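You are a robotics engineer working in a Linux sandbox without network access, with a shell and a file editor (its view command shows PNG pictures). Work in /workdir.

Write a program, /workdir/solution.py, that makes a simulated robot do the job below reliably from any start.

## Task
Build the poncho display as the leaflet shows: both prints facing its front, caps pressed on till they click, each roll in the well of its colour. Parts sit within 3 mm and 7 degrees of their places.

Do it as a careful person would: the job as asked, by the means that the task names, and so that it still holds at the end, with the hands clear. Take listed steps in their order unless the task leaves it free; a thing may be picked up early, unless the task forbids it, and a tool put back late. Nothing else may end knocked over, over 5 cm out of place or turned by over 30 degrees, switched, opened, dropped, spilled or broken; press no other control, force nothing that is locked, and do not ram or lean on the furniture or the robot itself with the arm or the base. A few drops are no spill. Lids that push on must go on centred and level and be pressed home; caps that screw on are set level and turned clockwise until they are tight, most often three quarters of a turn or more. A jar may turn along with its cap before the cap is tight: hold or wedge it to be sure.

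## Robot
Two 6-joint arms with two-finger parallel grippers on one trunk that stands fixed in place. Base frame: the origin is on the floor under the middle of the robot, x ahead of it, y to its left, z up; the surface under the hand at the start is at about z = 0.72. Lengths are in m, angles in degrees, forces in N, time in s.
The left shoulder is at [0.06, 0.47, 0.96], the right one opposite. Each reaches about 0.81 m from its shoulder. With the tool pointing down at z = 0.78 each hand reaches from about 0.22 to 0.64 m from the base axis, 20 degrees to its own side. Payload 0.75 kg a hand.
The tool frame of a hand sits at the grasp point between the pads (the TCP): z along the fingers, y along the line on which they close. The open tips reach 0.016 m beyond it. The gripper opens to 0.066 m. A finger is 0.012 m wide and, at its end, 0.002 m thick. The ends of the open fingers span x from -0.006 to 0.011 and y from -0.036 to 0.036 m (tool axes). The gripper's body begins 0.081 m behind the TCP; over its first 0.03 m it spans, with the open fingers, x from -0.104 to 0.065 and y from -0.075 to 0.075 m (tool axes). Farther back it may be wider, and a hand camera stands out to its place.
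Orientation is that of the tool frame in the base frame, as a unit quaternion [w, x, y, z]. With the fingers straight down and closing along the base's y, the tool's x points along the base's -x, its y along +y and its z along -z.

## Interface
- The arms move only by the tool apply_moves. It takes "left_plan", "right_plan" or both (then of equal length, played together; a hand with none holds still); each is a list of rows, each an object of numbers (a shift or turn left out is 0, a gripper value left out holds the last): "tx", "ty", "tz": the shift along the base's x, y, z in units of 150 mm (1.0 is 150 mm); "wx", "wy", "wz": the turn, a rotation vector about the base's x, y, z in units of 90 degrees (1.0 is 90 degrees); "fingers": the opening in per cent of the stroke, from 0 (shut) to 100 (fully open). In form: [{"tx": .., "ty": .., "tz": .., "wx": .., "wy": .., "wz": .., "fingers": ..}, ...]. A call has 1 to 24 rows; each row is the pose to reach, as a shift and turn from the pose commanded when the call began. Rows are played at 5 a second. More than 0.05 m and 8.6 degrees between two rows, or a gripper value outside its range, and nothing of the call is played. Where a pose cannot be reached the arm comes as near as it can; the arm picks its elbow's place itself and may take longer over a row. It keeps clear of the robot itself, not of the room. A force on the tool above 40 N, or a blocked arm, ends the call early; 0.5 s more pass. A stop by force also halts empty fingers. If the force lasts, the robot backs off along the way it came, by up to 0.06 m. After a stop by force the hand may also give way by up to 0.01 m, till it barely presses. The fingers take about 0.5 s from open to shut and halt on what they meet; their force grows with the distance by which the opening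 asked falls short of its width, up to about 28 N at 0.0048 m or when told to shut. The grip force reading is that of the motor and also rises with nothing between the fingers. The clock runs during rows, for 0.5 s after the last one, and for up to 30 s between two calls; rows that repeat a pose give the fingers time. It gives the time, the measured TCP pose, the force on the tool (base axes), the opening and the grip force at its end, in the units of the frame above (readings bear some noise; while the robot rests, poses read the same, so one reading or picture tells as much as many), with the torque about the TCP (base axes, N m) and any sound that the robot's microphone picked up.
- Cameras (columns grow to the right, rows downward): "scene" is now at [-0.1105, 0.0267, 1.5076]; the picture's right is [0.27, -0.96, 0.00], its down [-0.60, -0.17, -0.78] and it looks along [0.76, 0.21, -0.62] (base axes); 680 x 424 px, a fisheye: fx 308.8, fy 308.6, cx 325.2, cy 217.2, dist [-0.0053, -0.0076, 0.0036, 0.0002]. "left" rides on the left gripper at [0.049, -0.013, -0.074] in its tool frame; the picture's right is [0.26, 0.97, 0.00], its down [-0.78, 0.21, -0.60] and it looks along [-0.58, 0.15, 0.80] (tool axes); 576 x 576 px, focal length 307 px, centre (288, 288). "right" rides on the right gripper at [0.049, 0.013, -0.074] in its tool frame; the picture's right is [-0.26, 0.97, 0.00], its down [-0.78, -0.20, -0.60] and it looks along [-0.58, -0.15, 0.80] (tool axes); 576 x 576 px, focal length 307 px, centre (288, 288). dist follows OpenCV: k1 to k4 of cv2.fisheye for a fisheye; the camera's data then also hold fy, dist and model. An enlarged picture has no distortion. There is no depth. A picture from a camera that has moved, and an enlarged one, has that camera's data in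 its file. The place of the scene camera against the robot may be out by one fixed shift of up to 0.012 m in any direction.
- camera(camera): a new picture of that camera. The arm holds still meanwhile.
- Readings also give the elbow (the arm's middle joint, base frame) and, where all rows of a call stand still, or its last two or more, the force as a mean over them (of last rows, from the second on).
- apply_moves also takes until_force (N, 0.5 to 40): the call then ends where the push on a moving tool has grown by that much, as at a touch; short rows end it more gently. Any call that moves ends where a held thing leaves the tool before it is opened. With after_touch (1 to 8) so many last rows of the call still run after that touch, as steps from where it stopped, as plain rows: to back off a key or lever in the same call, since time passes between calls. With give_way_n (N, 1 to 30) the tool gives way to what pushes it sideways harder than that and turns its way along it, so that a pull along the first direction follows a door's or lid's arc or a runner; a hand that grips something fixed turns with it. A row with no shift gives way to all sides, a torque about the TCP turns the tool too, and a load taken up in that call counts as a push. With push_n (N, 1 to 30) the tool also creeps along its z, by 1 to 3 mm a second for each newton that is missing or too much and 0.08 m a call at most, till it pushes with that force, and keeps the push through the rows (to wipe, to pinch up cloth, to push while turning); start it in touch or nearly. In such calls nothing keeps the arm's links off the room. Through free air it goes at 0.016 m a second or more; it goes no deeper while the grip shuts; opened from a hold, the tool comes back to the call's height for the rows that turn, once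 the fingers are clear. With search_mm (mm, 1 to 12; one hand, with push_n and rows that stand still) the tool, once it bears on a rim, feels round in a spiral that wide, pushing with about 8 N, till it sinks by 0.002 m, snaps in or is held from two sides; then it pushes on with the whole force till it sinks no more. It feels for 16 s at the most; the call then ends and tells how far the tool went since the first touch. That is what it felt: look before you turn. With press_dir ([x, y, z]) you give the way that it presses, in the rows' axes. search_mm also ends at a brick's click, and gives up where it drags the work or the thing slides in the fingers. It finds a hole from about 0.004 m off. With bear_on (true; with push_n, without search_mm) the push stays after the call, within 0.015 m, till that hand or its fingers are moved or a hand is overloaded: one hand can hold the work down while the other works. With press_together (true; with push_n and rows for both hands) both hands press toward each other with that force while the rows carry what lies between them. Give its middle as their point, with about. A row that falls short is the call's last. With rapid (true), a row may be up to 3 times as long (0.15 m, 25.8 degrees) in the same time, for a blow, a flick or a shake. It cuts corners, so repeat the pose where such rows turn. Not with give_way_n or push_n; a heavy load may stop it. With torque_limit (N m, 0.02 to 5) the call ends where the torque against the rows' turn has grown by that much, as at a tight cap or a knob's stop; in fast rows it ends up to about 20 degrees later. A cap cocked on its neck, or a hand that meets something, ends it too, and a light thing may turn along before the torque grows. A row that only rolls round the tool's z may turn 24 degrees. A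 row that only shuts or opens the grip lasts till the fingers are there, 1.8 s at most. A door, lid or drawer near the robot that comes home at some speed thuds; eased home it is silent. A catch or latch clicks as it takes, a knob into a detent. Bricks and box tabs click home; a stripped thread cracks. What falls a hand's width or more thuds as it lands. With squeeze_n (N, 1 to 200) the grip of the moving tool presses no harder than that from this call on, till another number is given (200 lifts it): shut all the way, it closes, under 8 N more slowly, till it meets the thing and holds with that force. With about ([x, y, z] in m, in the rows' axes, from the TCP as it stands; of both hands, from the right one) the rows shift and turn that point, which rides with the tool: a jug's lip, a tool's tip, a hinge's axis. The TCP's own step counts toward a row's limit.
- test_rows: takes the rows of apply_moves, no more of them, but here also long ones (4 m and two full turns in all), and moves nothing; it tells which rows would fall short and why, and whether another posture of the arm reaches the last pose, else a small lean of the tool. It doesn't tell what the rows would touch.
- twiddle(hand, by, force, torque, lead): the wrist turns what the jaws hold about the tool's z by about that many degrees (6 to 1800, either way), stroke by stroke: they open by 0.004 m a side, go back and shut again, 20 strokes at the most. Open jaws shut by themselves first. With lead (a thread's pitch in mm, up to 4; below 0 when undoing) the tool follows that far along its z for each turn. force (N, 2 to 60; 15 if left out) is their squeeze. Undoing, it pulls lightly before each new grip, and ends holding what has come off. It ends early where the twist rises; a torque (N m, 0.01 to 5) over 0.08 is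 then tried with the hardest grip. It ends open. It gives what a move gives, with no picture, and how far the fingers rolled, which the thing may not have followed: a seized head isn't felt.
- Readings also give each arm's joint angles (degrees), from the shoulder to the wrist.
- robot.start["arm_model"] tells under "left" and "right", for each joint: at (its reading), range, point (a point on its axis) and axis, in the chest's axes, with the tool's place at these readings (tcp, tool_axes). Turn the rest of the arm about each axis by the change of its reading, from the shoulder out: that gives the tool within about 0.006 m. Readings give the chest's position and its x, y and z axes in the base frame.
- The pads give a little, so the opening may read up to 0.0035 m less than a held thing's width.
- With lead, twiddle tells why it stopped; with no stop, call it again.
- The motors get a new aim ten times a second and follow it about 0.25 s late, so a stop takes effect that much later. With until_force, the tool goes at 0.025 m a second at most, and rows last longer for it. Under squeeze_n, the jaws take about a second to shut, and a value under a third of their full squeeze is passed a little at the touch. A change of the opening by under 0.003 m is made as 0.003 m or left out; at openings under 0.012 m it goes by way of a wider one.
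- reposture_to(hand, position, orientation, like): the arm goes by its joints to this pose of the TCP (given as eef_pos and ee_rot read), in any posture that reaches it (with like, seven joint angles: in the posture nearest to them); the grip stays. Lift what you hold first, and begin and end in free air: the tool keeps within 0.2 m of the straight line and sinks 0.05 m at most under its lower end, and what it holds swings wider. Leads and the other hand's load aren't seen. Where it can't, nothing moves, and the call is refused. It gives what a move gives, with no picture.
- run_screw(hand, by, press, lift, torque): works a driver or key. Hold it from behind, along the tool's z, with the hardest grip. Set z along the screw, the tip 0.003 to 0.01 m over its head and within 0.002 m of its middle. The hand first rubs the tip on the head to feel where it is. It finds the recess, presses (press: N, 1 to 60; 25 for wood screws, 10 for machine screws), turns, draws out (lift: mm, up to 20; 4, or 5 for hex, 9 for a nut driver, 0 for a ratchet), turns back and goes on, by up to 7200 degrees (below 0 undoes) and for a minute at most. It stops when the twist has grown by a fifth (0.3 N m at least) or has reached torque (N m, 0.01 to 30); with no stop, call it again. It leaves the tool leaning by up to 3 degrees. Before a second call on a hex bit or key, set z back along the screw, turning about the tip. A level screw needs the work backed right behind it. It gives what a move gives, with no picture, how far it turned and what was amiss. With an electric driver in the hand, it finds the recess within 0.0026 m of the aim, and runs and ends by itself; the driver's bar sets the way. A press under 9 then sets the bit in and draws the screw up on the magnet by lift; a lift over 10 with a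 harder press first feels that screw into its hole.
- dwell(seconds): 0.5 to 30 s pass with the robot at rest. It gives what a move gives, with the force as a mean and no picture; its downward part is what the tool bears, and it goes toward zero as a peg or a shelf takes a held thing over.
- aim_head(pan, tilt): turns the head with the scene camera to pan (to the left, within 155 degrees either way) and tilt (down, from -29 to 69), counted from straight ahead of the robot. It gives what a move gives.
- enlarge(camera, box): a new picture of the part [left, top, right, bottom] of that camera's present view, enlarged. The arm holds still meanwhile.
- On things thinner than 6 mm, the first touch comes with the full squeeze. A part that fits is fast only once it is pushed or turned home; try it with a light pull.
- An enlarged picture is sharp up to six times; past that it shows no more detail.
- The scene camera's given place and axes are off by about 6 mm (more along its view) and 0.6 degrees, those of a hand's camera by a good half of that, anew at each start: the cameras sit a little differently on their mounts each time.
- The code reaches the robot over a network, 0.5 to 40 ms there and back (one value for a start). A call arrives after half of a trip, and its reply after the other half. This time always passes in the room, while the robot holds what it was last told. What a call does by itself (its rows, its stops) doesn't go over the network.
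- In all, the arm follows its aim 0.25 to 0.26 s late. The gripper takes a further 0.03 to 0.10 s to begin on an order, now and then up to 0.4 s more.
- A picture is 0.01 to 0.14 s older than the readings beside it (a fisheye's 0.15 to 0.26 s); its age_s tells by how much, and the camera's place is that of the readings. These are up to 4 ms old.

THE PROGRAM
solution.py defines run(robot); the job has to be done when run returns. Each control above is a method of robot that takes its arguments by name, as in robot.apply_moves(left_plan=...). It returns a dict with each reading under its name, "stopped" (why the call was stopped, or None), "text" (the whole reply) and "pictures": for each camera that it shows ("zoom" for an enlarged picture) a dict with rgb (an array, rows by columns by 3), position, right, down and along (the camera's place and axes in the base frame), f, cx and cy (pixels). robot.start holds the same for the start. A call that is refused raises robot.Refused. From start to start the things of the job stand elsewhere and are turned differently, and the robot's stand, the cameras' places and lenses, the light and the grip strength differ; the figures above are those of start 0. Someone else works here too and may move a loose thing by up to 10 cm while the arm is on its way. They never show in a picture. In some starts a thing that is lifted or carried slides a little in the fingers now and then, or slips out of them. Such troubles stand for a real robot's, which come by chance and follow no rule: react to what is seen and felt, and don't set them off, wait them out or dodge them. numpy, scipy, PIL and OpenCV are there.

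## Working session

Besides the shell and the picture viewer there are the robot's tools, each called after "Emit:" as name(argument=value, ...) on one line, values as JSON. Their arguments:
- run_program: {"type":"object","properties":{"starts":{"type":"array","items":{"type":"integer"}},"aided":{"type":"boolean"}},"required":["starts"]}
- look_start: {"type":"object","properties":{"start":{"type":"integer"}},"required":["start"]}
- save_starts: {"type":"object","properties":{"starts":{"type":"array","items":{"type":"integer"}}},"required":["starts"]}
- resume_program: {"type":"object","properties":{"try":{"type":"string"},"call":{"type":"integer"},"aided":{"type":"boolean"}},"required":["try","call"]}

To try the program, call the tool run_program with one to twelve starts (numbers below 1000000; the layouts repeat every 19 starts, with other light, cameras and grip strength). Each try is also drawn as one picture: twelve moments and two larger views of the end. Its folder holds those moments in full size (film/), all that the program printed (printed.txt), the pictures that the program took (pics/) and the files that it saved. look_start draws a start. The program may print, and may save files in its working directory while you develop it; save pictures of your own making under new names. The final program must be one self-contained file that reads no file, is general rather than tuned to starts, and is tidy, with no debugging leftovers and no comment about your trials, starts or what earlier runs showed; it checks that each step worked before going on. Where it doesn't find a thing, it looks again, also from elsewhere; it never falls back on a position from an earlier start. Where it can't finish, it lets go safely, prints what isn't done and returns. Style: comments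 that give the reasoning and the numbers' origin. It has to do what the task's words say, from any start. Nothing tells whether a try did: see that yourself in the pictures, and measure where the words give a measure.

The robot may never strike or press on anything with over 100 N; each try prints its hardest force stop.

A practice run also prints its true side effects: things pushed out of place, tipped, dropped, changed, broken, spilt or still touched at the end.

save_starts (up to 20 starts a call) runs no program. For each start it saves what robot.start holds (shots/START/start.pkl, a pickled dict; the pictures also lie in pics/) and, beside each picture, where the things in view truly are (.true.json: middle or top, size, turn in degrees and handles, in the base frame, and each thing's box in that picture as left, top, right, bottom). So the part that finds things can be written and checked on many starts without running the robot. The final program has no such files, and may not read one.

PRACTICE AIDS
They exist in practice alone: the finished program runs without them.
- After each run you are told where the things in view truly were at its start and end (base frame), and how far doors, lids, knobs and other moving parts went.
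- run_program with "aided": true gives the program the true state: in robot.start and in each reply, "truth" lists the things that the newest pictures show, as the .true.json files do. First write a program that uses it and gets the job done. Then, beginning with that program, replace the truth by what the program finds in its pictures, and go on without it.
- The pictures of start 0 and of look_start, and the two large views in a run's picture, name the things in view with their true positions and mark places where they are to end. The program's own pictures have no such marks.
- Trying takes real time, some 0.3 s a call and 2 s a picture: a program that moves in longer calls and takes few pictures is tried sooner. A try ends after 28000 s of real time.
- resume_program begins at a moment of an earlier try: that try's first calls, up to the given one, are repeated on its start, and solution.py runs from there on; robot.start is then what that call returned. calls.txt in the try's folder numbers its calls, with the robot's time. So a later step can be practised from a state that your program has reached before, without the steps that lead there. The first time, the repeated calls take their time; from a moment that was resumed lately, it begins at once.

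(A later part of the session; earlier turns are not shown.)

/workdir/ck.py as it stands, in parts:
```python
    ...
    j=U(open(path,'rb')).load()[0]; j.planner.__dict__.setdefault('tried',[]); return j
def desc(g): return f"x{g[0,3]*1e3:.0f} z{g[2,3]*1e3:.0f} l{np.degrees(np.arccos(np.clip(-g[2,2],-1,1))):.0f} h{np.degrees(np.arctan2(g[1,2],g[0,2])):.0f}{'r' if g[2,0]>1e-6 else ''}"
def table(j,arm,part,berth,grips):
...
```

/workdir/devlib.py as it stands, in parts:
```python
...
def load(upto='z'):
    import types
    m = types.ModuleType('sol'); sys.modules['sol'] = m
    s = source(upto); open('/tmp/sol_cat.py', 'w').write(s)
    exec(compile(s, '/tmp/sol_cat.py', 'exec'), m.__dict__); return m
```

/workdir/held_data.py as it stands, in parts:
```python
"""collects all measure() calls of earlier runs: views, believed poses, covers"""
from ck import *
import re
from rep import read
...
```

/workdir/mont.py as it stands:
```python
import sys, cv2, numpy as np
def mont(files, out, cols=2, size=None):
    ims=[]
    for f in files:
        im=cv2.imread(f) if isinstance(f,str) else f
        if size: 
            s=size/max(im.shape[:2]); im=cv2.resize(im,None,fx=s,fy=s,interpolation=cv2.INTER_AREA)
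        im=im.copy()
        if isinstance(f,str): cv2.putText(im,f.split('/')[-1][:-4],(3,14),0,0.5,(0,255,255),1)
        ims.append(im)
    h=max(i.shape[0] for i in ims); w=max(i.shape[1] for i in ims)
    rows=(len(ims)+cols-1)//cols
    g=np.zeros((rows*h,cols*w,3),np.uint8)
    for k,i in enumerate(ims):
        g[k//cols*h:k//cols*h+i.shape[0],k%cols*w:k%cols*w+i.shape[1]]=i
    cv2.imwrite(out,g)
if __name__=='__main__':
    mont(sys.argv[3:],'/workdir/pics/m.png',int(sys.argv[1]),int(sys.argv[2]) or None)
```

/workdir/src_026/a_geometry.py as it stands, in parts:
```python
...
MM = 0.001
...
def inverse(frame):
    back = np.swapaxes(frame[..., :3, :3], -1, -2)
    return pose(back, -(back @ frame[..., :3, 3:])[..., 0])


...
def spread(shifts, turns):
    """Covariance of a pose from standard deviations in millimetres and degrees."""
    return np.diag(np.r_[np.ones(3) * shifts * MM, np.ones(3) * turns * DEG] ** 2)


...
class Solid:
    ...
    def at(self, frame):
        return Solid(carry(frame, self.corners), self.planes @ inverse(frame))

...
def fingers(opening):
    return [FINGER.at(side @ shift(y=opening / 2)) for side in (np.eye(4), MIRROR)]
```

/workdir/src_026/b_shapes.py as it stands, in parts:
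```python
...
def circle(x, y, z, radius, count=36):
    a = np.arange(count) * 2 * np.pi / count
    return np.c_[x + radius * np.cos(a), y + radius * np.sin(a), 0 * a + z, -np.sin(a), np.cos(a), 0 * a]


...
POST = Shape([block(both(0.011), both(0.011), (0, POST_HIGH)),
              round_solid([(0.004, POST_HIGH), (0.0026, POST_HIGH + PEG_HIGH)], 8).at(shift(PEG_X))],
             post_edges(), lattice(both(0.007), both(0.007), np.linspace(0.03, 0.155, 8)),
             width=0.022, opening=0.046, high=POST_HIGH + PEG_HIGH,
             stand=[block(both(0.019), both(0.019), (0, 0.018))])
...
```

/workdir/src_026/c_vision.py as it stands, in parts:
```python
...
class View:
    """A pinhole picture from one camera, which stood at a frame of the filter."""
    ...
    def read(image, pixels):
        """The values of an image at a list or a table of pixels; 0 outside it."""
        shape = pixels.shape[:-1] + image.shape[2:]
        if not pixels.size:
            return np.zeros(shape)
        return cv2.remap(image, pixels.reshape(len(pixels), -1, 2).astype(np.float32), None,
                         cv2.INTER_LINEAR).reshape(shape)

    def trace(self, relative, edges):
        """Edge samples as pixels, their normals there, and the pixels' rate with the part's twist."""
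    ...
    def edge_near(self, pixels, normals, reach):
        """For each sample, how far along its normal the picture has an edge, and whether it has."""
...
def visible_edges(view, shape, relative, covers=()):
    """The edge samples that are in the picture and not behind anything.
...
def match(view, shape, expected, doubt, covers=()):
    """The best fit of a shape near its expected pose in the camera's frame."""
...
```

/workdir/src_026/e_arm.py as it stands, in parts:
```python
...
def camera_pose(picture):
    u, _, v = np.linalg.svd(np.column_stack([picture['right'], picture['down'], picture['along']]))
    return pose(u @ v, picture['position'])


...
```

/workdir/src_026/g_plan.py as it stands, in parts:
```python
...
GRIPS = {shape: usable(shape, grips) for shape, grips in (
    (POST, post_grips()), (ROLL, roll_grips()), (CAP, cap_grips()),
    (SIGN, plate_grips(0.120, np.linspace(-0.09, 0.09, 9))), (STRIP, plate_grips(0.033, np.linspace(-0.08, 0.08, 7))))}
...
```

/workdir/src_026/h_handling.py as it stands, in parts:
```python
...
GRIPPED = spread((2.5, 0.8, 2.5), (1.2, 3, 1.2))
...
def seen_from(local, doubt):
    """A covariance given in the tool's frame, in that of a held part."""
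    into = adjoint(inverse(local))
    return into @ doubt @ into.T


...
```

```bash
cd /workdir/runs/026_start270/pics && python3 /workdir/mont.py 6 330 248_zoom.png 249_zoom.png 253_zoom.png 254_zoom.png 258_zoom.png 260_zoom.png 263_zoom.png 264_zoom.png 265_zoom.png 267_zoom.png 270_zoom.png 274_zoom.png 275_zoom.png 277_zoom.png 278_zoom.png 282_zoom.png 283_zoom.png 285_zoom.png 287_zoom.png 288_zoom.png 296_zoom.png 298_zoom.png 299_zoom.png 301_zoom.png 302_zoom.png 306_zoom.png 308_zoom.png 310_zoom.png 311_zoom.png 314_zoom.png
```

```text
(no output)
```

View /workdir/pics/m.png

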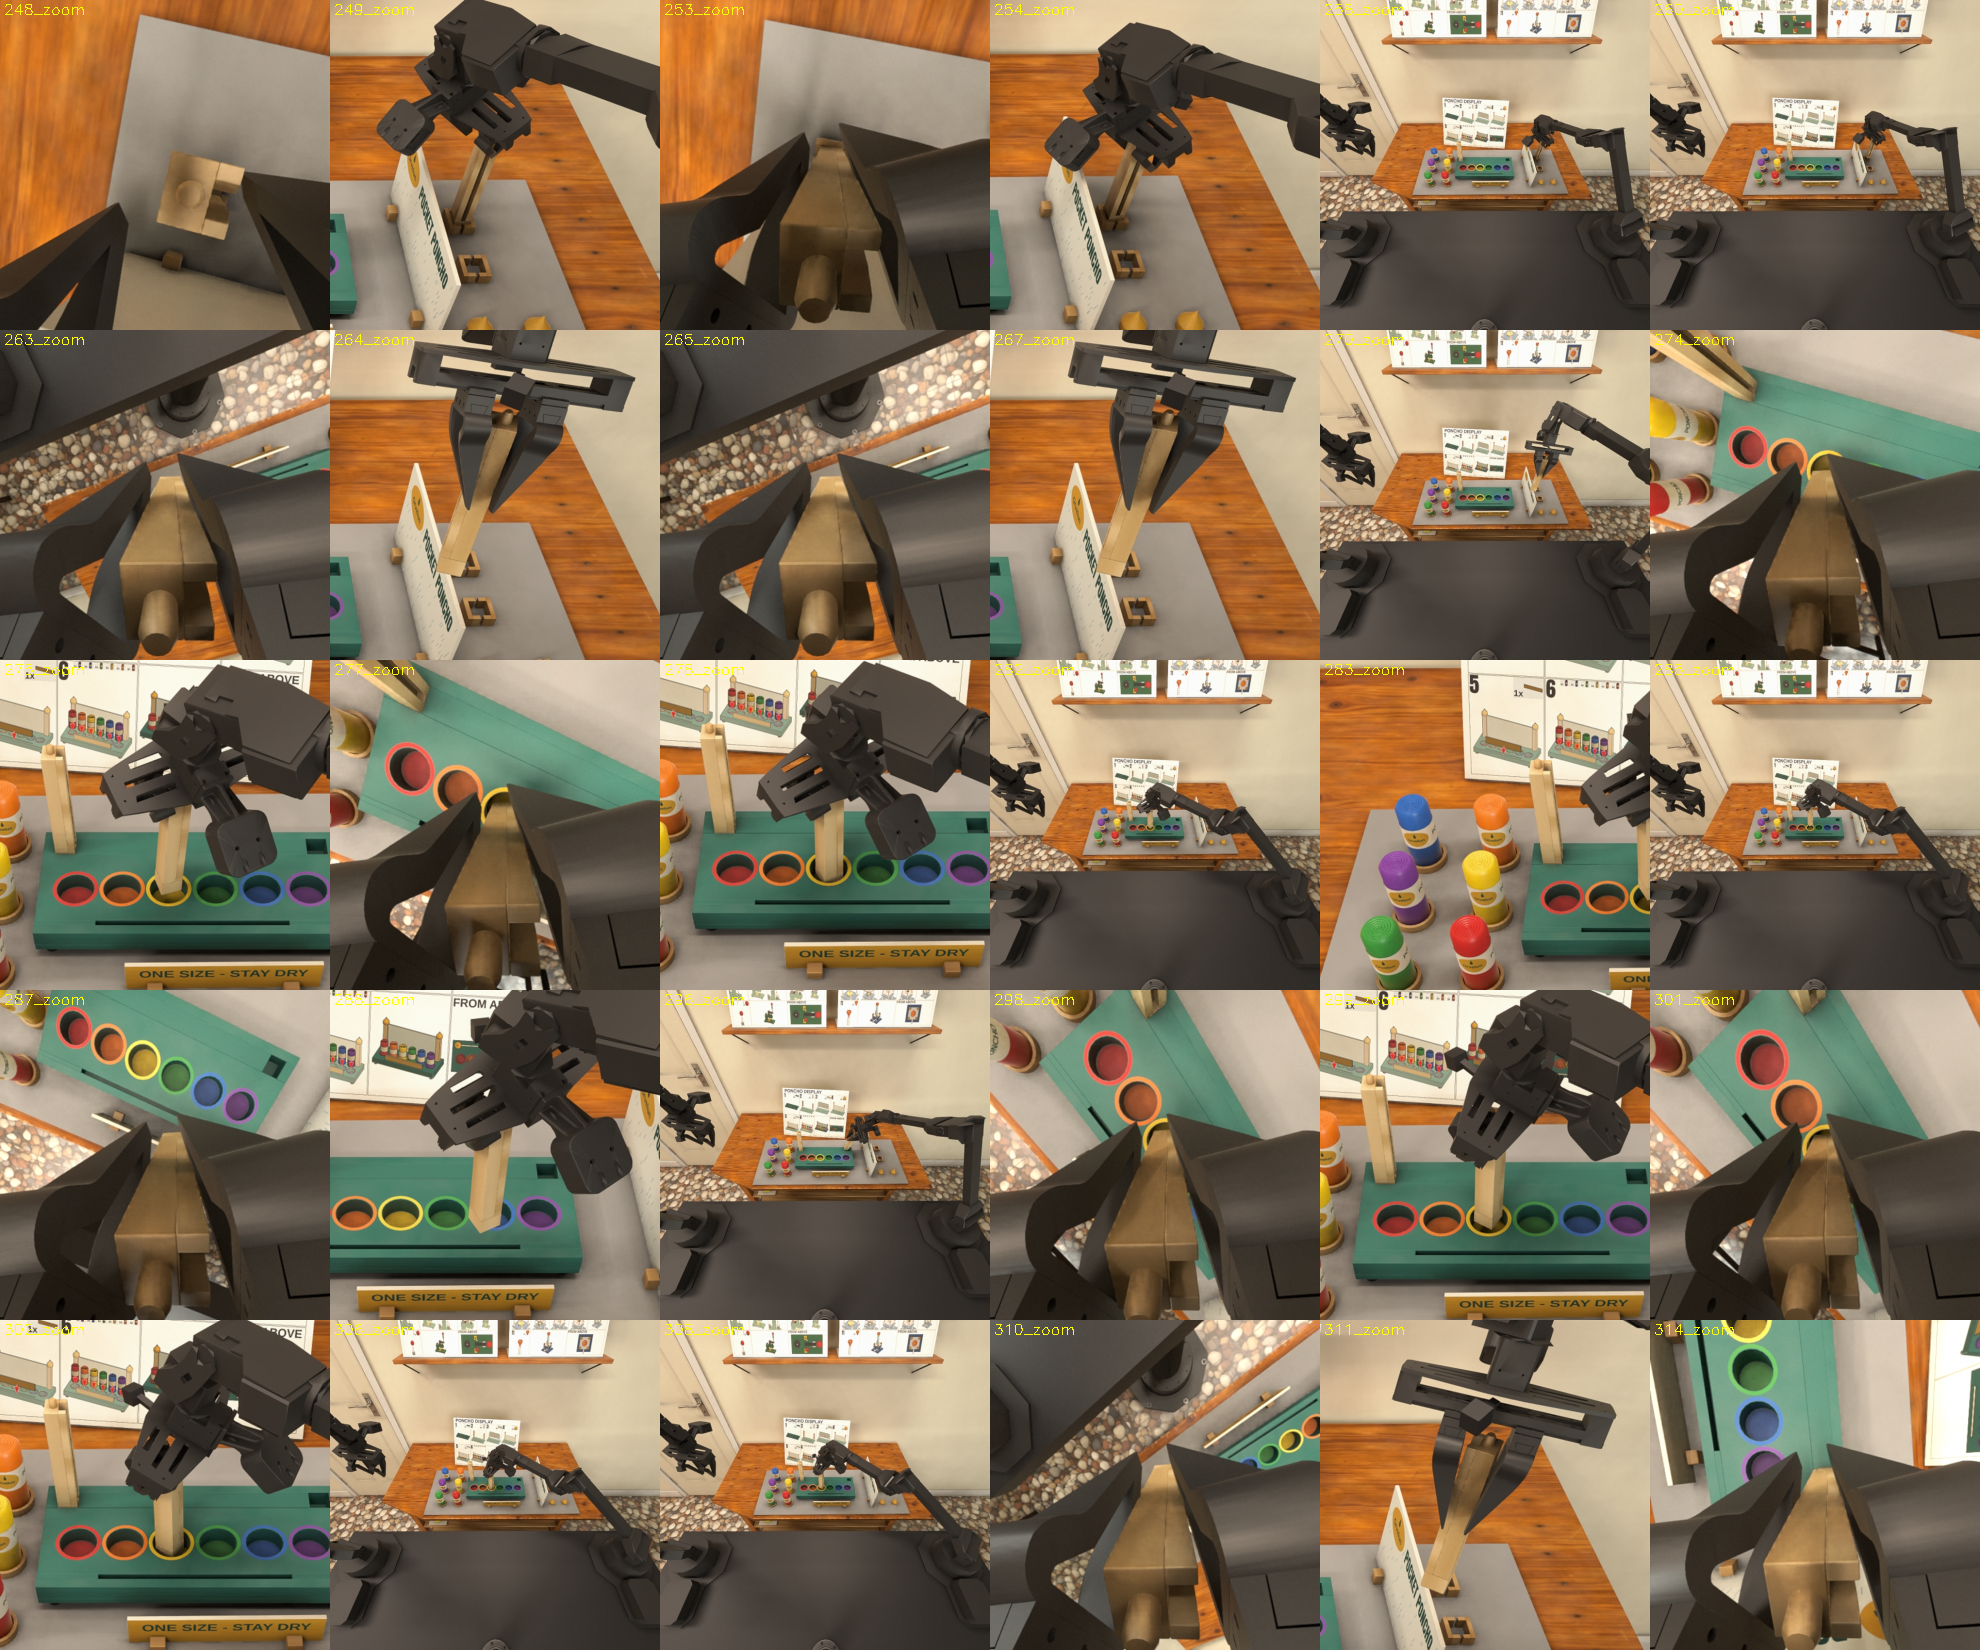

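```bash
cd /workdir && cat src/c_vision.py
```

```text
# ------------------------------------------------------------------------------- pictures

class View:
    """A pinhole picture from one camera, which stood at a frame of the filter."""

    def __init__(self, picture, eye):
        self.eye, self.rgb, self.focal = eye, picture['rgb'], picture['f']
        self.centre = np.array([picture['cx'], picture['cy']]) - 0.5
        self.size = np.array(self.rgb.shape[1::-1])
        self.smooth = cv2.GaussianBlur(self.rgb.astype(np.float32), (0, 0), 0.8)
        self.grey, self.leeway = None, 0        # leeway widens the ranges of all colours
        self.searched = 1                       # or a mask of the pixels in which to search
        self._grain = {}

    def pixels(self, points):
        return points[..., :2] / np.maximum(points[..., 2:], 0.005) * self.focal + self.centre

    def shows(self, points):
        pixels = self.pixels(points)
        return (points[..., 2] > 0.02) & (pixels > 3).all(-1) & (pixels < self.size - 4).all(-1)

    @staticmethod
    def read(image, pixels):
        """The values of an image at a list or a table of pixels; 0 outside it."""
        shape = pixels.shape[:-1] + image.shape[2:]
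        if not pixels.size:
            return np.zeros(shape)
        return cv2.remap(image, pixels.reshape(len(pixels), -1, 2).astype(np.float32), None,
                         cv2.INTER_LINEAR).reshape(shape)

    def trace(self, relative, edges):
        """Edge samples as pixels, their normals there, and the pixels' rate with the part's twist."""
        rotation, points = relative[:3, :3], carry(relative, edges[:, :3])
        lens = np.zeros((len(edges), 2, 3))
        lens[:, 0, 0] = lens[:, 1, 1] = 1
        lens[:, :, 2] = -points[:, :2] / points[:, 2:]
        lens = lens * (self.focal / points[:, 2, None, None]) @ rotation
        along = unit((lens @ edges[:, 3:, None])[..., 0])
        rates = np.concatenate([lens, np.cross(edges[:, None, :3], lens)], -1)
        return self.pixels(points), np.c_[along[:, 1], -along[:, 0]], rates

    def grain(self, blur):
        """The direction of edges at each pixel, as a doubled angle, with a length up to 1."""
        if blur not in self._grain:
            dx, dy = (cv2.Sobel(self.smooth, -1, *order) / 8 for order in ((1, 0), (0, 1)))
            field_ = np.dstack([(dx * dx - dy * dy).sum(2), 2 * (dx * dy).sum(2)])
            # Faint edges count as much as strong ones once they stand out of the noise.
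            length = np.linalg.norm(field_, axis=2, keepdims=True)
            self._grain[blur] = cv2.GaussianBlur(field_ / (length + 4 + 6 * np.median(length)), (0, 0), blur)
        return self._grain[blur]

    @cached_property
    def linear(self):
        """The cameras roll off softly from about level 212; this undoes most of that."""
        over = np.clip((self.smooth - 212) / 43, 0, 0.97)
        return np.minimum(self.smooth, 212) + 43 * np.arctanh(over)

    def balance(self, pixels):
        """Takes the board's grey to be the commonest tint among pixels that should show the board."""
        values = self.read(self.linear, pixels)
        values = values[values.min(1) > 10]
        if len(values) < 20:
            raise Trouble('the picture shows nothing of the board')
        tints = np.log(values[:, ::2] / values[:, 1:2])
        alike = np.abs(tints[::5, None] - tints).max(-1) < 0.08
        self.grey = np.median(values[alike[alike.sum(1).argmax()]], 0)

    def tones(self, values):
        """Hue, saturation and brightness of a table of colours, with the board's grey as white."""
        return cv2.cvtColor((values / self.grey).astype(np.float32), cv2.COLOR_RGB2HSV)

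    def likeness(self, colour):
        """From 0 to 1 at each pixel: how well it has that colour."""
        hue, tolerance, saturations, brightnesses = COLOURS[colour]
        h, s, v = np.moveaxis(self.tones(self.linear), -1, 0)
        margins = [(tolerance - np.abs(wrapped(h - hue))) / 4,
                   (s - saturations[0]) / 0.08, (saturations[1] - s) / 0.08,
                   (v - brightnesses[0]) / 0.15, (brightnesses[1] - v) / 0.15]
        return np.clip(0.5 + self.leeway + np.min(margins, 0), 0, 1).astype(np.float32)

    def changed_since(self, earlier):
        """A mask of where the picture differs from an earlier one of that camera, whatever the exposure."""
        grid = np.stack(np.meshgrid(*map(np.arange, self.size)), -1)
        before = self.read(earlier.smooth, (grid - self.centre) * earlier.focal / self.focal + earlier.centre)
        ratio = np.log((self.smooth + 20) / (before + 20))
        # Grain and flicker make up to a tenth, and thin lines along edges that have not moved.
        changed = np.abs(ratio - np.median(ratio, (0, 1))).max(2) > 0.12
        return cv2.dilate(cv2.erode(changed.astype(np.uint8), np.ones((3, 3))), np.ones((9, 9)))

    def edge_near(self, pixels, normals, reach):
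        """For each sample, how far along its normal the picture has an edge, and whether it has."""
        steps = np.arange(-reach - 2, reach + 2.01, 0.5)
        along = np.c_[-normals[:, 1], normals[:, 0]]
        lanes = []
        for side in (-2.0, 0.0, 2.0):
            at = (pixels + side * along)[:, None] + steps[:, None] * normals[:, None]
            lanes.append(cv2.remap(self.smooth, at.astype(np.float32), None, cv2.INTER_LINEAR,
                                   borderMode=cv2.BORDER_REPLICATE))
        profile = np.mean(lanes, 0)
        across = np.linalg.norm(profile[:, 4:] - profile[:, :-4], axis=2)
        aslant = np.linalg.norm(lanes[2] - lanes[0], axis=2)[:, 3:-3] / 2
        before, here, after, steps = across[:, :-2], across[:, 1:-1], across[:, 2:], steps[3:-3]
        # An edge is a step of 5 levels or more that runs within some 25 degrees of the model's.
        peak = (here >= before) & (here > after) & (here > 5) & (aslant < 0.45 * here)
        merit = peak * np.minimum(here, 25) * np.exp(-0.5 * (steps / (0.6 * reach)) ** 2)
        best = np.arange(len(pixels)), merit.argmax(1)
        bend = np.minimum(before[best] - 2 * here[best] + after[best], -1e-6)
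        return steps[best[1]] + np.clip(0.25 * (before[best] - after[best]) / bend, -1, 1), merit[best] > 0


def doubled(normals):
    return np.stack([normals[..., 0] ** 2 - normals[..., 1] ** 2, 2 * normals[..., 0] * normals[..., 1]], -1)


def visible_edges(view, shape, relative, covers=()):
    """The edge samples that are in the picture and not behind anything.

    relative is the part's pose in the camera's frame; covers are (solid, margin) in that frame."""
    eye = inverse(relative)[:3, 3]
    edges = shape.edges(eye)
    edges = edges[view.shows(carry(relative, edges[:, :3]))]
    for solid in shape.solids:
        edges = edges[~solid.hides(eye, edges[:, :3], -0.2 * MM)]
    for solid, margin in covers:
        edges = edges[~solid.hides(np.zeros(3), carry(relative, edges[:, :3]), margin)]
    if shape is POST and len(edges):
        # Seen edge-on, the four edges of the groove's face blur into the outline, and would outvote all others.
        outline = ConvexHull(view.pixels(carry(relative, shape.solids[0].corners))).equations
        pixels, normals, _ = view.trace(relative, edges)
        parallel = np.abs(normals @ outline[:, :2].T) > 0.95
        inside = np.where(parallel, -pixels @ outline[:, :2].T - outline[:, 2], np.inf).min(1)
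        lips = (np.abs(edges[:, 1]) < 0.01) & (np.abs(edges[:, 5]) > 0.5)
        edges = edges[(inside < 0.02) & ~lips | (inside > 4)]
    return edges


@dataclass
class Match:
    """How a shape fits a picture."""
    relative: np.ndarray            # its pose in the camera's frame
    count: int                      # edge samples that should be seen
    share: float                    # of those, the share found
    information: np.ndarray = None  # what the edges tell about a twist from that pose
    pull: np.ndarray = None
    merit: float = -np.inf


def first_guesses(view, edges, relative, doubt, count=4):
    """Twists within the doubt at which the edges fall on edges of the picture.

    Every shift in the picture is tried, for a few values of what else the doubt allows."""
    edges = edges[::len(edges) // 160 + 1]
    pixels, normals, rates = view.trace(relative, edges)
    mean = rates.mean(0)
    sway = mean @ doubt @ mean.T + np.eye(2)
    reach = int(min(3.2 * np.sqrt(np.linalg.eigvalsh(sway)[-1]), 130)) + 1
    gain = doubt @ mean.T @ np.linalg.inv(sway)
    sizes, axes = np.linalg.eigh(doubt - gain @ mean @ doubt)
    rest = axes * np.sqrt(np.maximum(sizes, 0))
    _, sizes, axes = np.linalg.svd((normals[:, None] @ rates)[:, 0] @ rest / np.sqrt(len(edges)), full_matrices=False)
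    if reach <= 4 and sizes[0] < 1.3:
        return [np.zeros(6)]
    stride = 1 + reach // 50
    steps = [min(int(2.5 * size / (2 + stride) + 0.4), most) for size, most in zip(sizes, (4, 2, 1))]
    grain = np.pad(view.grain(0.6 + 0.7 * stride), ((reach, reach), (reach, reach), (0, 0)))
    offsets = np.arange(-reach, reach + 1, stride)
    moves = np.stack(np.meshgrid(offsets, offsets), -1)
    unlikely = (moves @ np.linalg.inv(sway) * moves).sum(-1)
    peaks = []
    for values in itertools.product(*[np.arange(-n, n + 1) * 2.5 / (n + 0.5) for n in steps]):
        change = rest @ axes[:3].T @ values
        pixels, normals, _ = view.trace(relative @ twist(change), edges)
        total = np.zeros(moves.shape, np.float32)
        for (x, y), direction in zip(np.clip(pixels + 0.5, 0, view.size - 1).astype(int), doubled(normals)):
            total += grain[y:y + 2 * reach + 1:stride, x:x + 2 * reach + 1:stride] * direction.astype(np.float32)
        score = (total.sum(-1) / len(edges) - 0.006 * (unlikely + np.dot(values, values))).astype(np.float32)
        tops = np.argwhere(score == cv2.dilate(score, np.ones((5, 5))))
        peaks += [(score[y, x], change + gain @ moves[y, x])
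                  for y, x in tops[np.argsort(-score[tuple(tops.T)])[:count]]]
    guesses = []
    for _, change in sorted(peaks, key=lambda peak: -peak[0]):
        if len(guesses) < count and all(np.abs(rates @ (change - other)).mean() > 2.5 for other in guesses):
            guesses.append(change)
    return guesses


def refine(view, shape, expected, doubt, change, covers):
    """Draws the shape's edges onto the picture's, from a first guess of its twist."""
    relative, prior = expected @ twist(change), np.linalg.inv(doubt)
    for reach in (7, 5, 3, 2):
        if reach in (7, 3):
            edges = visible_edges(view, shape, relative, covers)
        if len(edges) < 12:
            return Match(expected, len(edges), 0.0)
        pixels, normals, rates = view.trace(relative, edges)
        miss, found = view.edge_near(pixels, normals, reach)
        rates = (normals[:, None] @ rates)[:, 0]
        # The shapes are true to about 0.15 mm. Neighbouring samples share that error, so a
        # whole part counts as no more than 24 independent ones.
        noise = np.hypot(0.3, 0.15 * MM * view.focal / carry(relative, edges[:, :3])[:, 2])
        weight = found / noise ** 2 / max(1, found.sum() / 24)
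        offset, step = untwist(inverse(expected) @ relative), np.zeros(6)
        for _ in range(3):
            robust = weight / (1 + ((miss - rates @ step) / np.maximum(reach / 4, noise)) ** 2)
            information = rates.T @ (rates * robust[:, None])
            step = np.linalg.solve(information + prior, rates.T @ (robust * miss) - prior @ offset)
        relative, miss = relative @ twist(step), miss - rates @ step
    share = np.mean(found * np.exp(-0.5 * (miss / (0.6 + noise)) ** 2))
    offset = untwist(inverse(expected) @ relative)
    return Match(relative, len(edges), share, information, rates.T @ (robust * miss),
                 share - 0.004 * offset @ prior @ offset)


def match(view, shape, expected, doubt, covers=()):
    """The best fit of a shape near its expected pose in the camera's frame."""
    edges = visible_edges(view, shape, expected, covers)
    if len(edges) < 12:
        return Match(expected, len(edges), 0.0)
    return max((refine(view, shape, expected, doubt, change, covers)
                for change in first_guesses(view, edges, expected, doubt)), key=lambda found: found.merit)


def candidates(view, shape, likeness, rests, allowed):
    """Searches a view for a shape, by its colour and edges, in each of the ways it may rest.

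    allowed(points) tells where in the base frame its middle may be. Gives poses, the best first."""
    eye = view.eye.world()
    camera, stride = inverse(eye), 3
    # Its middle lies on or near a pixel of its colour, even where other things hide that spot.
    near = 7 + int(0.3 * np.ptp(shape.coloured, axis=0).max() * view.focal / max(eye[2, 3] - BOARD_TOP, 0.3))
    rows, columns = np.nonzero(cv2.dilate(likeness, np.ones((near, near)))[::stride, ::stride] > 0.5)
    rays = np.c_[(np.c_[columns, rows] * stride - view.centre) / view.focal, np.ones(len(rows))] @ eye[:3, :3].T
    rays, found = rays[rays[:, 2] < -0.2], []
    for rest in rests:
        middle = carry(rest, shape.coloured).mean(0)
        places = eye[:3, 3] + rays * (middle[2] - eye[2, 3]) / rays[:, 2:]
        places = places[allowed(places)] - middle
        places = places[::len(places) // 4000 + 1]
        moves = (places @ camera[:3, :3].T).astype(np.float32)[:, None]
        probes = carry(camera @ rest, shape.coloured[::len(shape.coloured) // 20 + 1]).astype(np.float32)
        colour = view.read(likeness, view.pixels(moves + probes)).mean(1)
        # Within a tile of 12 cm the shape shows much the same edges.
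        tiles = np.where(colour > 0.4, np.floor(places[:, :2] / 0.12 + 50) @ (100, 1), 0)
        for tile in np.unique(tiles[tiles > 0]):
            chosen = np.flatnonzero(tiles == tile)
            chosen = chosen[np.argsort(-colour[chosen])[:400]]
            relative = camera @ shift(*places[chosen[0]]) @ rest
            edges = visible_edges(view, shape, relative)
            if len(edges) >= 12:
                edges = edges[::len(edges) // 120 + 1]
                points = moves[chosen] - moves[chosen[0]] + carry(relative, edges[:, :3]).astype(np.float32)
                grain = view.read(view.grain(2.0), view.pixels(points))
                score = (grain * doubled(view.trace(relative, edges)[1])).sum(-1).mean(1) + 0.4 * colour[chosen]
                found += [(score[k], shift(*places[chosen[k]]) @ rest) for k in np.argsort(-score)[:40:4]]
    return [frame for _, frame in sorted(found, key=lambda entry: -entry[0])[:400]]


def distinct(frames, points, gap, count):
    """The first few poses that put some points of a shape at least a gap apart."""
    kept = []
    for frame in frames:
        if all(np.linalg.norm(carry(frame, points) - carry(other, points), axis=1).mean() > gap for other in kept):
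            kept.append(frame)
            if len(kept) == count:
                break
    return kept
```

```bash
cd /workdir && grep -n "POST" src/b_shapes.py src/g_plan.py; sed -n 1,188p src/g_plan.py | grep -n "GRIPS" ; grep -n "def grips_" -A30 src/g_plan.py | head -90; grep -n "^GRIPS" -B3 -A14 src/g_plan.py
```

```text
src/b_shapes.py:12:POST_HIGH, GROOVE_FLOOR, PEG_X, PEG_HIGH = 0.158, 0.020, -0.002, 0.009
src/b_shapes.py:110:    rows = [rectangle(0, 0, 0, 0.022, 0.022), circle(PEG_X, 0, POST_HIGH + PEG_HIGH, 0.0026, 10),
src/b_shapes.py:111:            line(*[(x, y, POST_HIGH) for x, y in ((half, flare), (half, half), (-half, half), (-half, -half),
src/b_shapes.py:113:            line((back, -half, POST_HIGH), (back, half, POST_HIGH), step=0.002)]
src/b_shapes.py:114:    rows += [line((x, y, 0), (x, y, POST_HIGH), step=0.005) for x in both(half) for y in both(half)]
src/b_shapes.py:116:        rows += [line((half, side * lip, GROOVE_FLOOR), (half, side * lip, POST_HIGH - 0.007), step=0.005),
src/b_shapes.py:117:                 line((half, side * lip, POST_HIGH - 0.007), (half, side * flare, POST_HIGH),
src/b_shapes.py:118:                      (back, side * flare, POST_HIGH), step=0.002)]
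src/b_shapes.py:133:POST = Shape([block(both(0.011), both(0.011), (0, POST_HIGH)),
src/b_shapes.py:134:              round_solid([(0.004, POST_HIGH), (0.0026, POST_HIGH + PEG_HIGH)], 8).at(shift(PEG_X))],
src/b_shapes.py:136:             width=0.022, opening=0.046, high=POST_HIGH + PEG_HIGH,
src/g_plan.py:116:    (POST, post_grips()), (ROLL, roll_grips()), (CAP, cap_grips()),
src/g_plan.py:119:    (POST, post_grips() + crossways(POST, np.linspace(0.02, 0.14, 7), (62, 90, 118),
src/g_plan.py:268:        if part.shape is POST:
src/g_plan.py:275:        tips = turn_y(ON_CONE if part.shape is CAP else 90) @ turn_z(np.arange(0, 360, 90 if part.shape is POST else 360))
115:GRIPS = {shape: usable(shape, grips) for shape, grips in (
118:FALLEN_GRIPS = {shape: usable(shape, grips) for shape, grips in (
112-    return tools[clear], costs[clear]
113-
114-
115:GRIPS = {shape: usable(shape, grips) for shape, grips in (
116-    (POST, post_grips()), (ROLL, roll_grips()), (CAP, cap_grips()),
117-    (SIGN, plate_grips(0.120, np.linspace(-0.09, 0.09, 9))), (STRIP, plate_grips(0.033, np.linspace(-0.08, 0.08, 7))))}
118-FALLEN_GRIPS = {shape: usable(shape, grips) for shape, grips in (
119-    (POST, post_grips() + crossways(POST, np.linspace(0.02, 0.14, 7), (62, 90, 118),
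120-                                    [side + bank for side in range(0, 360, 90) for bank in (0, *both(27))])),
121-    (ROLL, roll_grips() + crossways(ROLL, np.linspace(0.012, 0.08, 5), (55, 90, 125))),
122-    (CAP, cap_grips() + crossways(CAP, [0.007], (60, 75, 90, 120))))}
123-# Here both shoulders are 0.6 m away, which leaves a hand free to lean any way it has to.
124-HANDY = np.array([0.43, 0.0])
125-
126-
127-def remoteness(place):
128-    """The cost of a place of the plinth, on the scale of strain()."""
129-    return np.sum(((place[:2, 3] - HANDY) / (0.05, 0.07)) ** 2)
```

```bash
cd /workdir && sed -n 55,114p src/g_plan.py; sed -n 104,140p src/b_shapes.py; sed -n 214,265p src/g_plan.py; cat devlib.py; cat runs/026_start270/pics/253_zoom.json
```

```text
def tightness(gap):
    """The hand is true to about 3 mm, so a smaller gap is only taken where there is no other way."""
    return np.where(gap > 0, beyond(-gap, -0.014, 0.005) + beyond(-gap, -0.004, 0.0007), np.inf)


def post_grips():
    # Low grips give the foot less lever against the fingers, and more room to slide. On a post
    # that lies flat the fingertips stay clear of the board only if they stop 11 mm short.
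    return [(shift(z=height) @ attitude(heading, lean, rolled) @ shift(z=-short),
             8 * (height - 0.05) + beyond(height, 0.13, 0.01) + 0.2 * rolled + 200 * short)
            for height in (0.05, 0.07, 0.09, 0.11, 0.13, 0.145) for heading in (0, 90, 180, 270)
            for lean, short in ((25, 0), (37, 0), (49, 0), (60, 0), (72, 0), (49, 0.0145), (60, 0.0125), (74, 0.011))
            for rolled in (False, True)]


def roll_grips():
    # A low grip keeps a roll that slides down by 3 cm; the highest is partly on the rounded top.
    # Short ones reach behind the sign, or take a lying roll.
    return [(shift(z=height) @ attitude(0, lean, rolled) @ shift(z=-short), cost + 0.2 * rolled + 200 * short)
            for height, cost in ((0.055, 0), (0.064, 0.4), (0.075, 2), (0.087, 4)) for rolled in (False, True)
            for lean, short in [(each, 0) for each in (0, 12, 22, 31, 40, 49, 58, 67, 76)]
            + [(22, 0.006), (35, 0.006), (52, 0.005), (70, 0.004)]]


def cap_grips():
    # The last 16 mm of the pads lie on the cap's short wall, the fingertips 2.5 mm over its foot.
    return [(shift(z=0.0025 + 0.008 * np.cos(lean * DEG) + 0.0085 * np.sin(lean * DEG))
             @ attitude(0, lean, rolled) @ shift(-0.0025, 0, 0.008 - TIP), (lean / 25) ** 2 + 0.2 * rolled)
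            for lean in (0, 10, 20, 30, 40, 50) for rolled in (False, True)]


def plate_grips(height, places):
    # Off its middle a plate's weight twists it in the fingers.
    return [(shift(x, 0, height) @ attitude(heading, lean), (x / 0.06) ** 2 + (lean / 70) ** 2)
            for x in places for heading in (0, 180) for lean in np.arange(-66, 67, 11)]


def crossways(shape, heights, leans, headings=(0,)):
    # Across a lying part, anywhere along it, with the fingertips 3 mm over the floor. Where something is
    # close by, the jaws stand off or the hand banks away from it. They hold less well than the usual grips.
    grips = []
    for height, heading, lean in itertools.product(heights, headings, leans):
        bank = abs(wrapped(heading, 90)) * DEG
        depth = shape.width / 2 - 0.003 - 0.0085 * abs(np.cos(lean * DEG)) - 0.019 * np.sin(bank)
        reach = min(depth / np.sin(lean * DEG) / np.cos(bank), 0.011)
        grips += [(shift(z=height) @ attitude(heading, lean, rolled) @ shift(-0.0025, aside, reach - TIP),
                   6 + 400 * abs(aside) + 40 * abs(height - np.mean(heights)) + 25 * bank)
                  for rolled in (False, True) for aside in (0, *both(0.006))]
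    return grips


def usable(shape, grips):
    """The grips (tool poses in the part's frame) that keep the gripper's body off the part."""
    tools, costs = (np.array(column) for column in zip(*grips))
    clear = gaps(tools, HOUSING, [(solid, 0) for solid in shape.solids]) > 0.008
    return tools[clear], costs[clear]


                 width=0.005, opening=0.026, cramped=0.006, high=high,
                 stand=[block((x - 0.009, x + 0.009), both(0.02), (0, 0.018)) for x in both(feet)])


def post_edges():
    half, lip, flare, back = 0.011, 0.00315, 0.006, 0.003
    rows = [rectangle(0, 0, 0, 0.022, 0.022), circle(PEG_X, 0, POST_HIGH + PEG_HIGH, 0.0026, 10),
            line(*[(x, y, POST_HIGH) for x, y in ((half, flare), (half, half), (-half, half), (-half, -half),
                                                  (half, -half), (half, -flare))], step=0.002),
            line((back, -half, POST_HIGH), (back, half, POST_HIGH), step=0.002)]
    rows += [line((x, y, 0), (x, y, POST_HIGH), step=0.005) for x in both(half) for y in both(half)]
    for side in (-1, 1):
        rows += [line((half, side * lip, GROOVE_FLOOR), (half, side * lip, POST_HIGH - 0.007), step=0.005),
                 line((half, side * lip, POST_HIGH - 0.007), (half, side * flare, POST_HIGH),
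                      (back, side * flare, POST_HIGH), step=0.002)]
    return np.vstack(rows)


BOARD = Shape([block(both(0.42), both(0.17), (-0.009, 0))], rectangle(0, 0, 0, 0.84, 0.34, 0.008),
              lattice(np.linspace(-0.4, 0.4, 11), np.linspace(-0.15, 0.15, 5), [0]))
PLINTH = Shape(
    [block(both(0.165), both(0.072), (-0.028, 0))],
    np.vstack([box_edges(0.330, 0.144, -0.028, 0, 0.006), rectangle(*SLOT[:2], 0, 0.202, 0.0058, 0.005)]
              + [circle(x, y, 0, 0.0244, 28) for x, y, _ in WELLS]
              + [rectangle(x, y, 0, 0.0228, 0.0228, 0.002) for x, y, _ in SOCKETS]),
    lattice(np.linspace(-0.155, 0.155, 12), (-0.045, 0.025, 0.067), [0]),
    sure=0.75)      # a shift by one well leaves two thirds of its edges in place
SIGN = plate(0.272, 0.136, 0.085, (0.025, 0.045, 0.128))
STRIP = plate(0.200, 0.040, 0.070, (0.010, 0.031))
POST = Shape([block(both(0.011), both(0.011), (0, POST_HIGH)),
              round_solid([(0.004, POST_HIGH), (0.0026, POST_HIGH + PEG_HIGH)], 8).at(shift(PEG_X))],
             post_edges(), lattice(both(0.007), both(0.007), np.linspace(0.03, 0.155, 8)),
             width=0.022, opening=0.046, high=POST_HIGH + PEG_HIGH,
             stand=[block(both(0.019), both(0.019), (0, 0.018))])
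CAP_OUTLINE = [(0.0155, 0), (0.0155, 0.012), (0.005, 0.026), (0.001, 0.034)]
ON_CONE = 123       # the tilt in degrees of a cap that lies on its cone
CAP = Shape([round_solid(CAP_OUTLINE[:2]), round_solid([(0.011, 0.012), CAP_OUTLINE[-1]], 8)],
class Planner:
    def __init__(self, scene):
        self.scene = scene
        self.tried = []             # arm, part and grip of each attempt to take something

    def things(self, but=None):
        """All that stands up from the table, as (solid, bonus) pairs; a bonus is added to the gap."""
        scene, board = self.scene, self.scene.deck()
        middle = shift(*board[:3, 3]) @ turn_z(wrapped(yaw_of(board) - 90, 180))
        # The leaflet leans backward on the table behind the board.
        leaflet = Solid.around([(x, y, z) for x, z in ((0.215, 0), (0.26, 0.27), (0.5, 0.27), (0.5, 0))
                                for y in both(0.3)]).at(middle)
        return [(solid, 0.003 * (part is scene.plinth)) for part in scene.parts if part.known and part is not but
                for solid in part.solids()] + [(solid, 0) for solid in TRUNK + scene.fixtures() + [leaflet]]

    def obstacles(self, arm=None, but=None):
        """Also the floors, and what is in one arm's way of the other."""
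        floors = [block(both(1), both(1), (0.5, TABLE_TOP)), BOARD.solids[0].at(self.scene.deck())]
        # Heights are known so well that a floor may be passed closely: its gap counts 9 mm more,
        # but never more than fourfold, which keeps a real gap.
        result = [(floor, 0.009) for floor in floors] + [(Solid(f.corners, 4 * f.planes), 0) for f in floors]
        others = [solid for other in self.scene.arms if arm and other is not arm for solid in other.solids()]
        return result + self.things(but) + [(solid, 0) for solid in others]

    def costs(self, arm, part, berth, grips):
        """For each seat and grip, the cost of standing there, backing off and lifting the part."""
        seated = berth.seats[:, None] @ grips
        stages = np.stack([seated, seated @ shift(z=-BACK), berth.lifted()[:, None] @ grips])
        joints, span = joints_for(arm.hand, stages)
        cost = strain(joints, span).max(0)
        cost[(np.abs(joints[1:] - joints[0]) > 50 * DEG).any((0, -1))] = np.inf
        obstacles, gap = self.obstacles(but=part), np.full(cost.shape, FAR)
        opening = part.shape.opening - part.shape.cramped * (berth.kind == 'home')
        for stage, housing in ((joints[0], SWEPT), (joints[2], HOUSING)):
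            open_ = np.isfinite(cost) & (gap > 0)
            if open_.any():
                gap[open_] = np.minimum(gap[open_], arm_gaps(arm.hand, stage[open_], opening, obstacles, (), housing))
        return cost + tightness(gap) + berth.costs[:, None]

    def spots(self, part, turns, count=5):
        """Free places on the board for a part that has one of these turns, the handiest for both arms first."""
        board, seats = self.scene.deck(), on_floor(part.shape, turns)
        places = carry(board, lattice(np.arange(-0.39, 0.391, 0.015), np.arange(-0.15, 0.151, 0.015), [0]))
        places = shift(*places[np.argsort(np.hypot(places[:, 0] - 0.06, np.abs(places[:, 1]) + 0.47))].T)
        things, solids, taken, found = self.things(but=part), part.shape.solids, [], []
        for place in places[gaps(places @ seats[0], solids, things) > 0.018]:
            if len(found) < count and all(apart(place, other)[0] > 0.05 for other in taken):
                free = (place @ seats)[gaps(place @ seats, solids, things) > 0.017]
                taken.append(place)
                found.append(Berth(free, free[0, 2, 3] + 0.025, kind='rest'))
        return found

import pickle, json, glob, os, sys, time
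import numpy as np, cv2
np.set_printoptions(precision=4, suppress=True, linewidth=170)
def source(upto='z'):
    return ''.join(open(f).read() for f in sorted(glob.glob('/workdir/src/*.py')) if os.path.basename(f)[0] <= upto)
def load(upto='z'):
    import types
    m = types.ModuleType('sol'); sys.modules['sol'] = m
    s = source(upto); open('/tmp/sol_cat.py', 'w').write(s)
    exec(compile(s, '/tmp/sol_cat.py', 'exec'), m.__dict__); return m
{"position": [0.5806, -0.3707, 0.9283], "right": [-0.9854, -0.1645, -0.0453], "down": [-0.1701, 0.9674, 0.1879], "along": [0.0129, 0.1929, -0.9811], "f": 306.6, "cx": 288.0, "cy": 288.0, "age_s": 0.035}
```

```bash
cd /workdir && cat > /tmp/t270.py <<'EOF'
import sys; sys.path.insert(0,'/workdir')
from devlib import *
from mont import mont
S=load('z'); globals().update({k:v for k,v in S.__dict__.items() if not k.startswith('__')})
class Eye:
    def __init__(s,T): s.T=T
    def world(s): return s.T
def pic(run,name):
    d=json.load(open(f'/workdir/runs/{run}/pics/{name}_zoom.json')); d['rgb']=np.ascontiguousarray(cv2.imread(f'/workdir/runs/{run}/pics/{name}_zoom.png')[...,::-1]); return d
mount=camera_pose(dict(position=[.049,.013,-.074],right=[-.26,.97,0],down=[-.78,-.2,-.6],along=[-.58,-.15,.8]))
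def desc(g): return f"x{g[0,3]*1e3:.0f} z{g[2,3]*1e3:.0f} l{np.degrees(np.arccos(np.clip(-g[2,2],-1,1))):.0f} h{np.degrees(np.arctan2(g[1,2],g[0,2])):.0f}{'r' if g[2,0]>1e-6 else ''}"
out=[]
for name in sys.argv[1:]:
    d=pic('026_start270',name); v=View(d,Eye(camera_pose(d)))
    covers=[(s.at(inverse(mount)),2.5*MM) for s in fingers(.021+.009)[:2]]
    res=[]
    for g in GRIPS[POST][0]:
        lean=np.degrees(np.arccos(-g[2,2]))
        if lean>40 or not .06<g[2,3]<.12: continue
        rel=inverse(mount)@inverse(g)
        m=match(v,POST,rel,seen_from(inverse(g),GRIPPED+spread(3,.35)),covers)
        res.append((m.count*(m.share-.3),m.count,m.share,desc(g),m))
    res.sort(key=lambda r:-r[0])
    for r in res[:4]: print(name,r[1],round(r[2],2),r[3],'->',desc(inverse(mount@r[4].relative)))
    m=res[0][4]; E=visible_edges(v,POST,m.relative,covers); p,n,_=v.trace(m.relative,E); miss,ok=v.edge_near(p,n,2); ok&=np.abs(miss)<1.3
    im=cv2.resize(v.rgb,None,fx=1.5,fy=1.5)
    for (x,y),o in zip(p*1.5+.25,ok): cv2.circle(im,(int(x*16),int(y*16)),24,(0,255,255) if o else (255,0,255),-1,cv2.LINE_AA,4)
    out.append(np.ascontiguousarray(im[300:,200:700,::-1]))
mont(out,'/workdir/pics/m.png',3)
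EOF
python3 /tmp/t270.py 253 263 287
```

```text
253 157 0.41 x0 z110 l37 h90r -> x0 z112 l36 h86r
253 128 0.34 x0 z110 l25 h90r -> x-0 z111 l25 h88r
253 91 0.36 x0 z110 l37 h180r -> x-4 z117 l31 h175r
253 117 0.34 x0 z110 l37 h0r -> x8 z108 l36 h-3r
263 126 0.53 x0 z110 l25 h-90r -> x-1 z110 l24 h-96r
263 131 0.5 x0 z110 l25 h90r -> x1 z109 l24 h85r
263 165 0.44 x0 z110 l25 h0r -> x-2 z109 l23 h-4r
263 87 0.39 x0 z110 l37 h180r -> x-6 z119 l35 h176r
287 122 0.38 x0 z110 l25 h-90r -> x1 z103 l23 h-97r
287 129 0.34 x0 z110 l37 h90r -> x1 z111 l29 h86r
287 85 0.36 x0 z110 l25 h180r -> x3 z111 l25 h179r
287 125 0.34 x0 z110 l25 h90r -> x-1 z108 l26 h86r
```

View /workdir/pics/m.png

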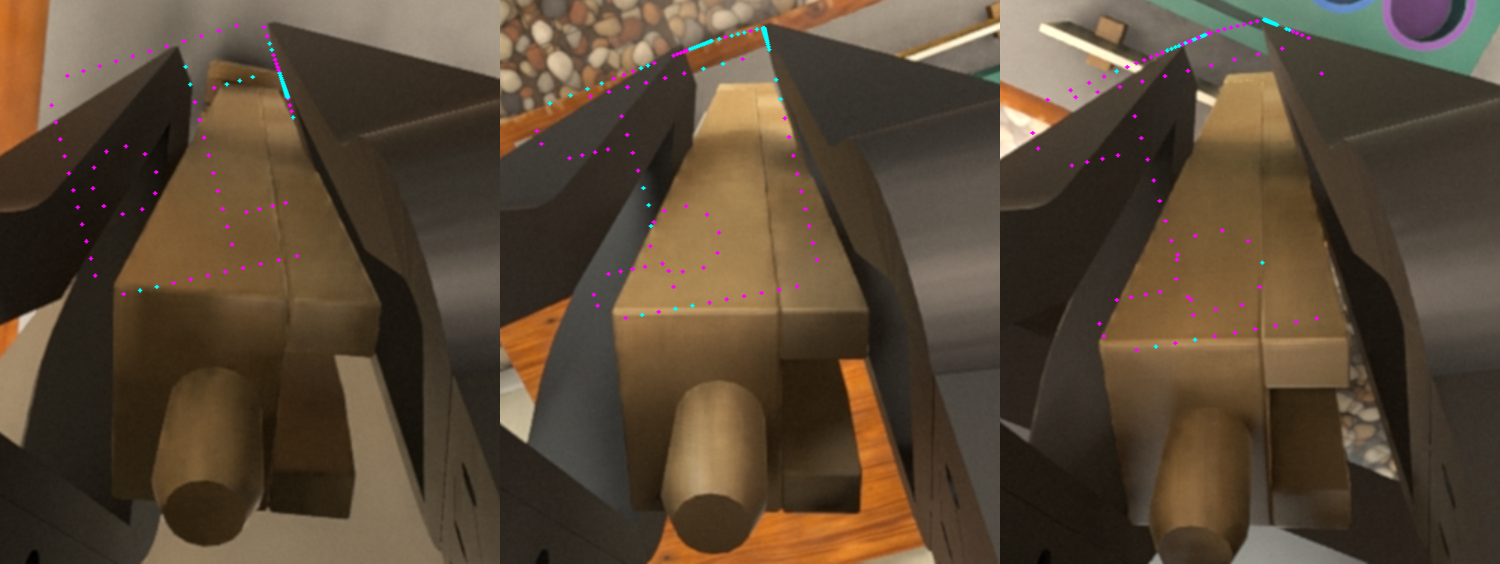

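```bash
cd /workdir && cat ck.py; ls runs/027_start270/*.pkl
```

```text
"""load a checkpoint into the current source"""
from devlib import *
S=load('z'); globals().update({k:v for k,v in S.__dict__.items() if not k.startswith('__')})
class _R:
    class Refused(Exception): pass
def ck(run,step):
    path=glob.glob(f'/workdir/runs/{run}/ck_*_step{step}.pkl')[0]
    class U(pickle.Unpickler):
        def persistent_load(s,p): return _R() if p[0]=='robot' else S.__dict__[p[1]]
    j=U(open(path,'rb')).load()[0]; j.planner.__dict__.setdefault('tried',[]); return j
def desc(g): return f"x{g[0,3]*1e3:.0f} z{g[2,3]*1e3:.0f} l{np.degrees(np.arccos(np.clip(-g[2,2],-1,1))):.0f} h{np.degrees(np.arctan2(g[1,2],g[0,2])):.0f}{'r' if g[2,0]>1e-6 else ''}"
def table(j,arm,part,berth,grips):
    seated=berth.seats[:,None]@grips
    stages=np.stack([seated,seated@shift(z=-BACK),berth.lifted()[:,None]@grips])
    joints,span=joints_for(arm.hand,stages); st=strain(joints,span).max(0)
    obs=j.planner.obstacles(but=part)
    gap=np.min([arm_gaps(arm.hand,s.reshape(-1,6),part.shape.opening,obs).reshape(st.shape) for s in joints],0)
    return st,gap,span.max(0),joints
runs/027_start270/ck_155_step5.pkl
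runs/027_start270/ck_200_step6.pkl
runs/027_start270/ck_21_step1.pkl
runs/027_start270/ck_23_step2.pkl
runs/027_start270/ck_280_step7.pkl
runs/027_start270/ck_313_step8.pkl
runs/027_start270/ck_38_step3.pkl
runs/027_start270/ck_52_step4.pkl
runs/027_start270/dev.pkl
```

```bash
cd /workdir && python3 - <<'EOF'
import re
s=open('/tmp/t270.py').read()
s=s.replace("from devlib import *\n","from ck import *\n").replace("S=load('z'); globals().update({k:v for k,v in S.__dict__.items() if not k.startswith('__')})\n","")
s=re.sub(r"mount=.*\n","J=ck('027_start270',6); mount=J.scene.arms[1].eye.local; print(J.scene.arms[1].hand,mount)\n",s,1)
s=s.replace("if lean>40 or not .06<g[2,3]<.12: continue","if lean>50 or not .06<g[2,3]<.12: continue")
open('/tmp/t270.py','w').write(s)
EOF
python3 /tmp/t270.py 253 263 287
```

```text
right [[-0.2556 -0.7747 -0.5783  0.0473]
 [ 0.9668 -0.203  -0.1554  0.013 ]
 [ 0.003  -0.5988  0.8009 -0.0726]
 [ 0.      0.      0.      1.    ]]
253 146 0.36 x0 z110 l37 h90r -> x0 z112 l37 h86r
253 120 0.35 x0 z110 l37 h-90r -> x-0 z111 l36 h-95r
253 82 0.32 x11 z80 l49 h180r -> x8 z79 l44 h-179r
253 110 0.28 x0 z110 l49 h-90r -> x0 z109 l45 h-90r
263 144 0.54 x0 z110 l25 h90r -> x1 z109 l24 h82r
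263 96 0.52 x-0 z80 l49 h90r -> x1 z79 l44 h84r
263 135 0.44 x-0 z120 l49 h90r -> x-0 z116 l45 h89r
263 138 0.4 x0 z110 l49 h90r -> x1 z111 l43 h87r
287 122 0.42 x0 z90 l49 h180r -> x6 z92 l42 h178r
287 122 0.39 x0 z110 l25 h-90r -> x-1 z109 l29 h-95r
287 128 0.37 x0 z110 l25 h90r -> x-0 z108 l26 h86r
287 98 0.38 x0 z90 l49 h90r -> x1 z92 l44 h88r<stdin>:4: DeprecationWarning: 'count' is passed as positional argument
```

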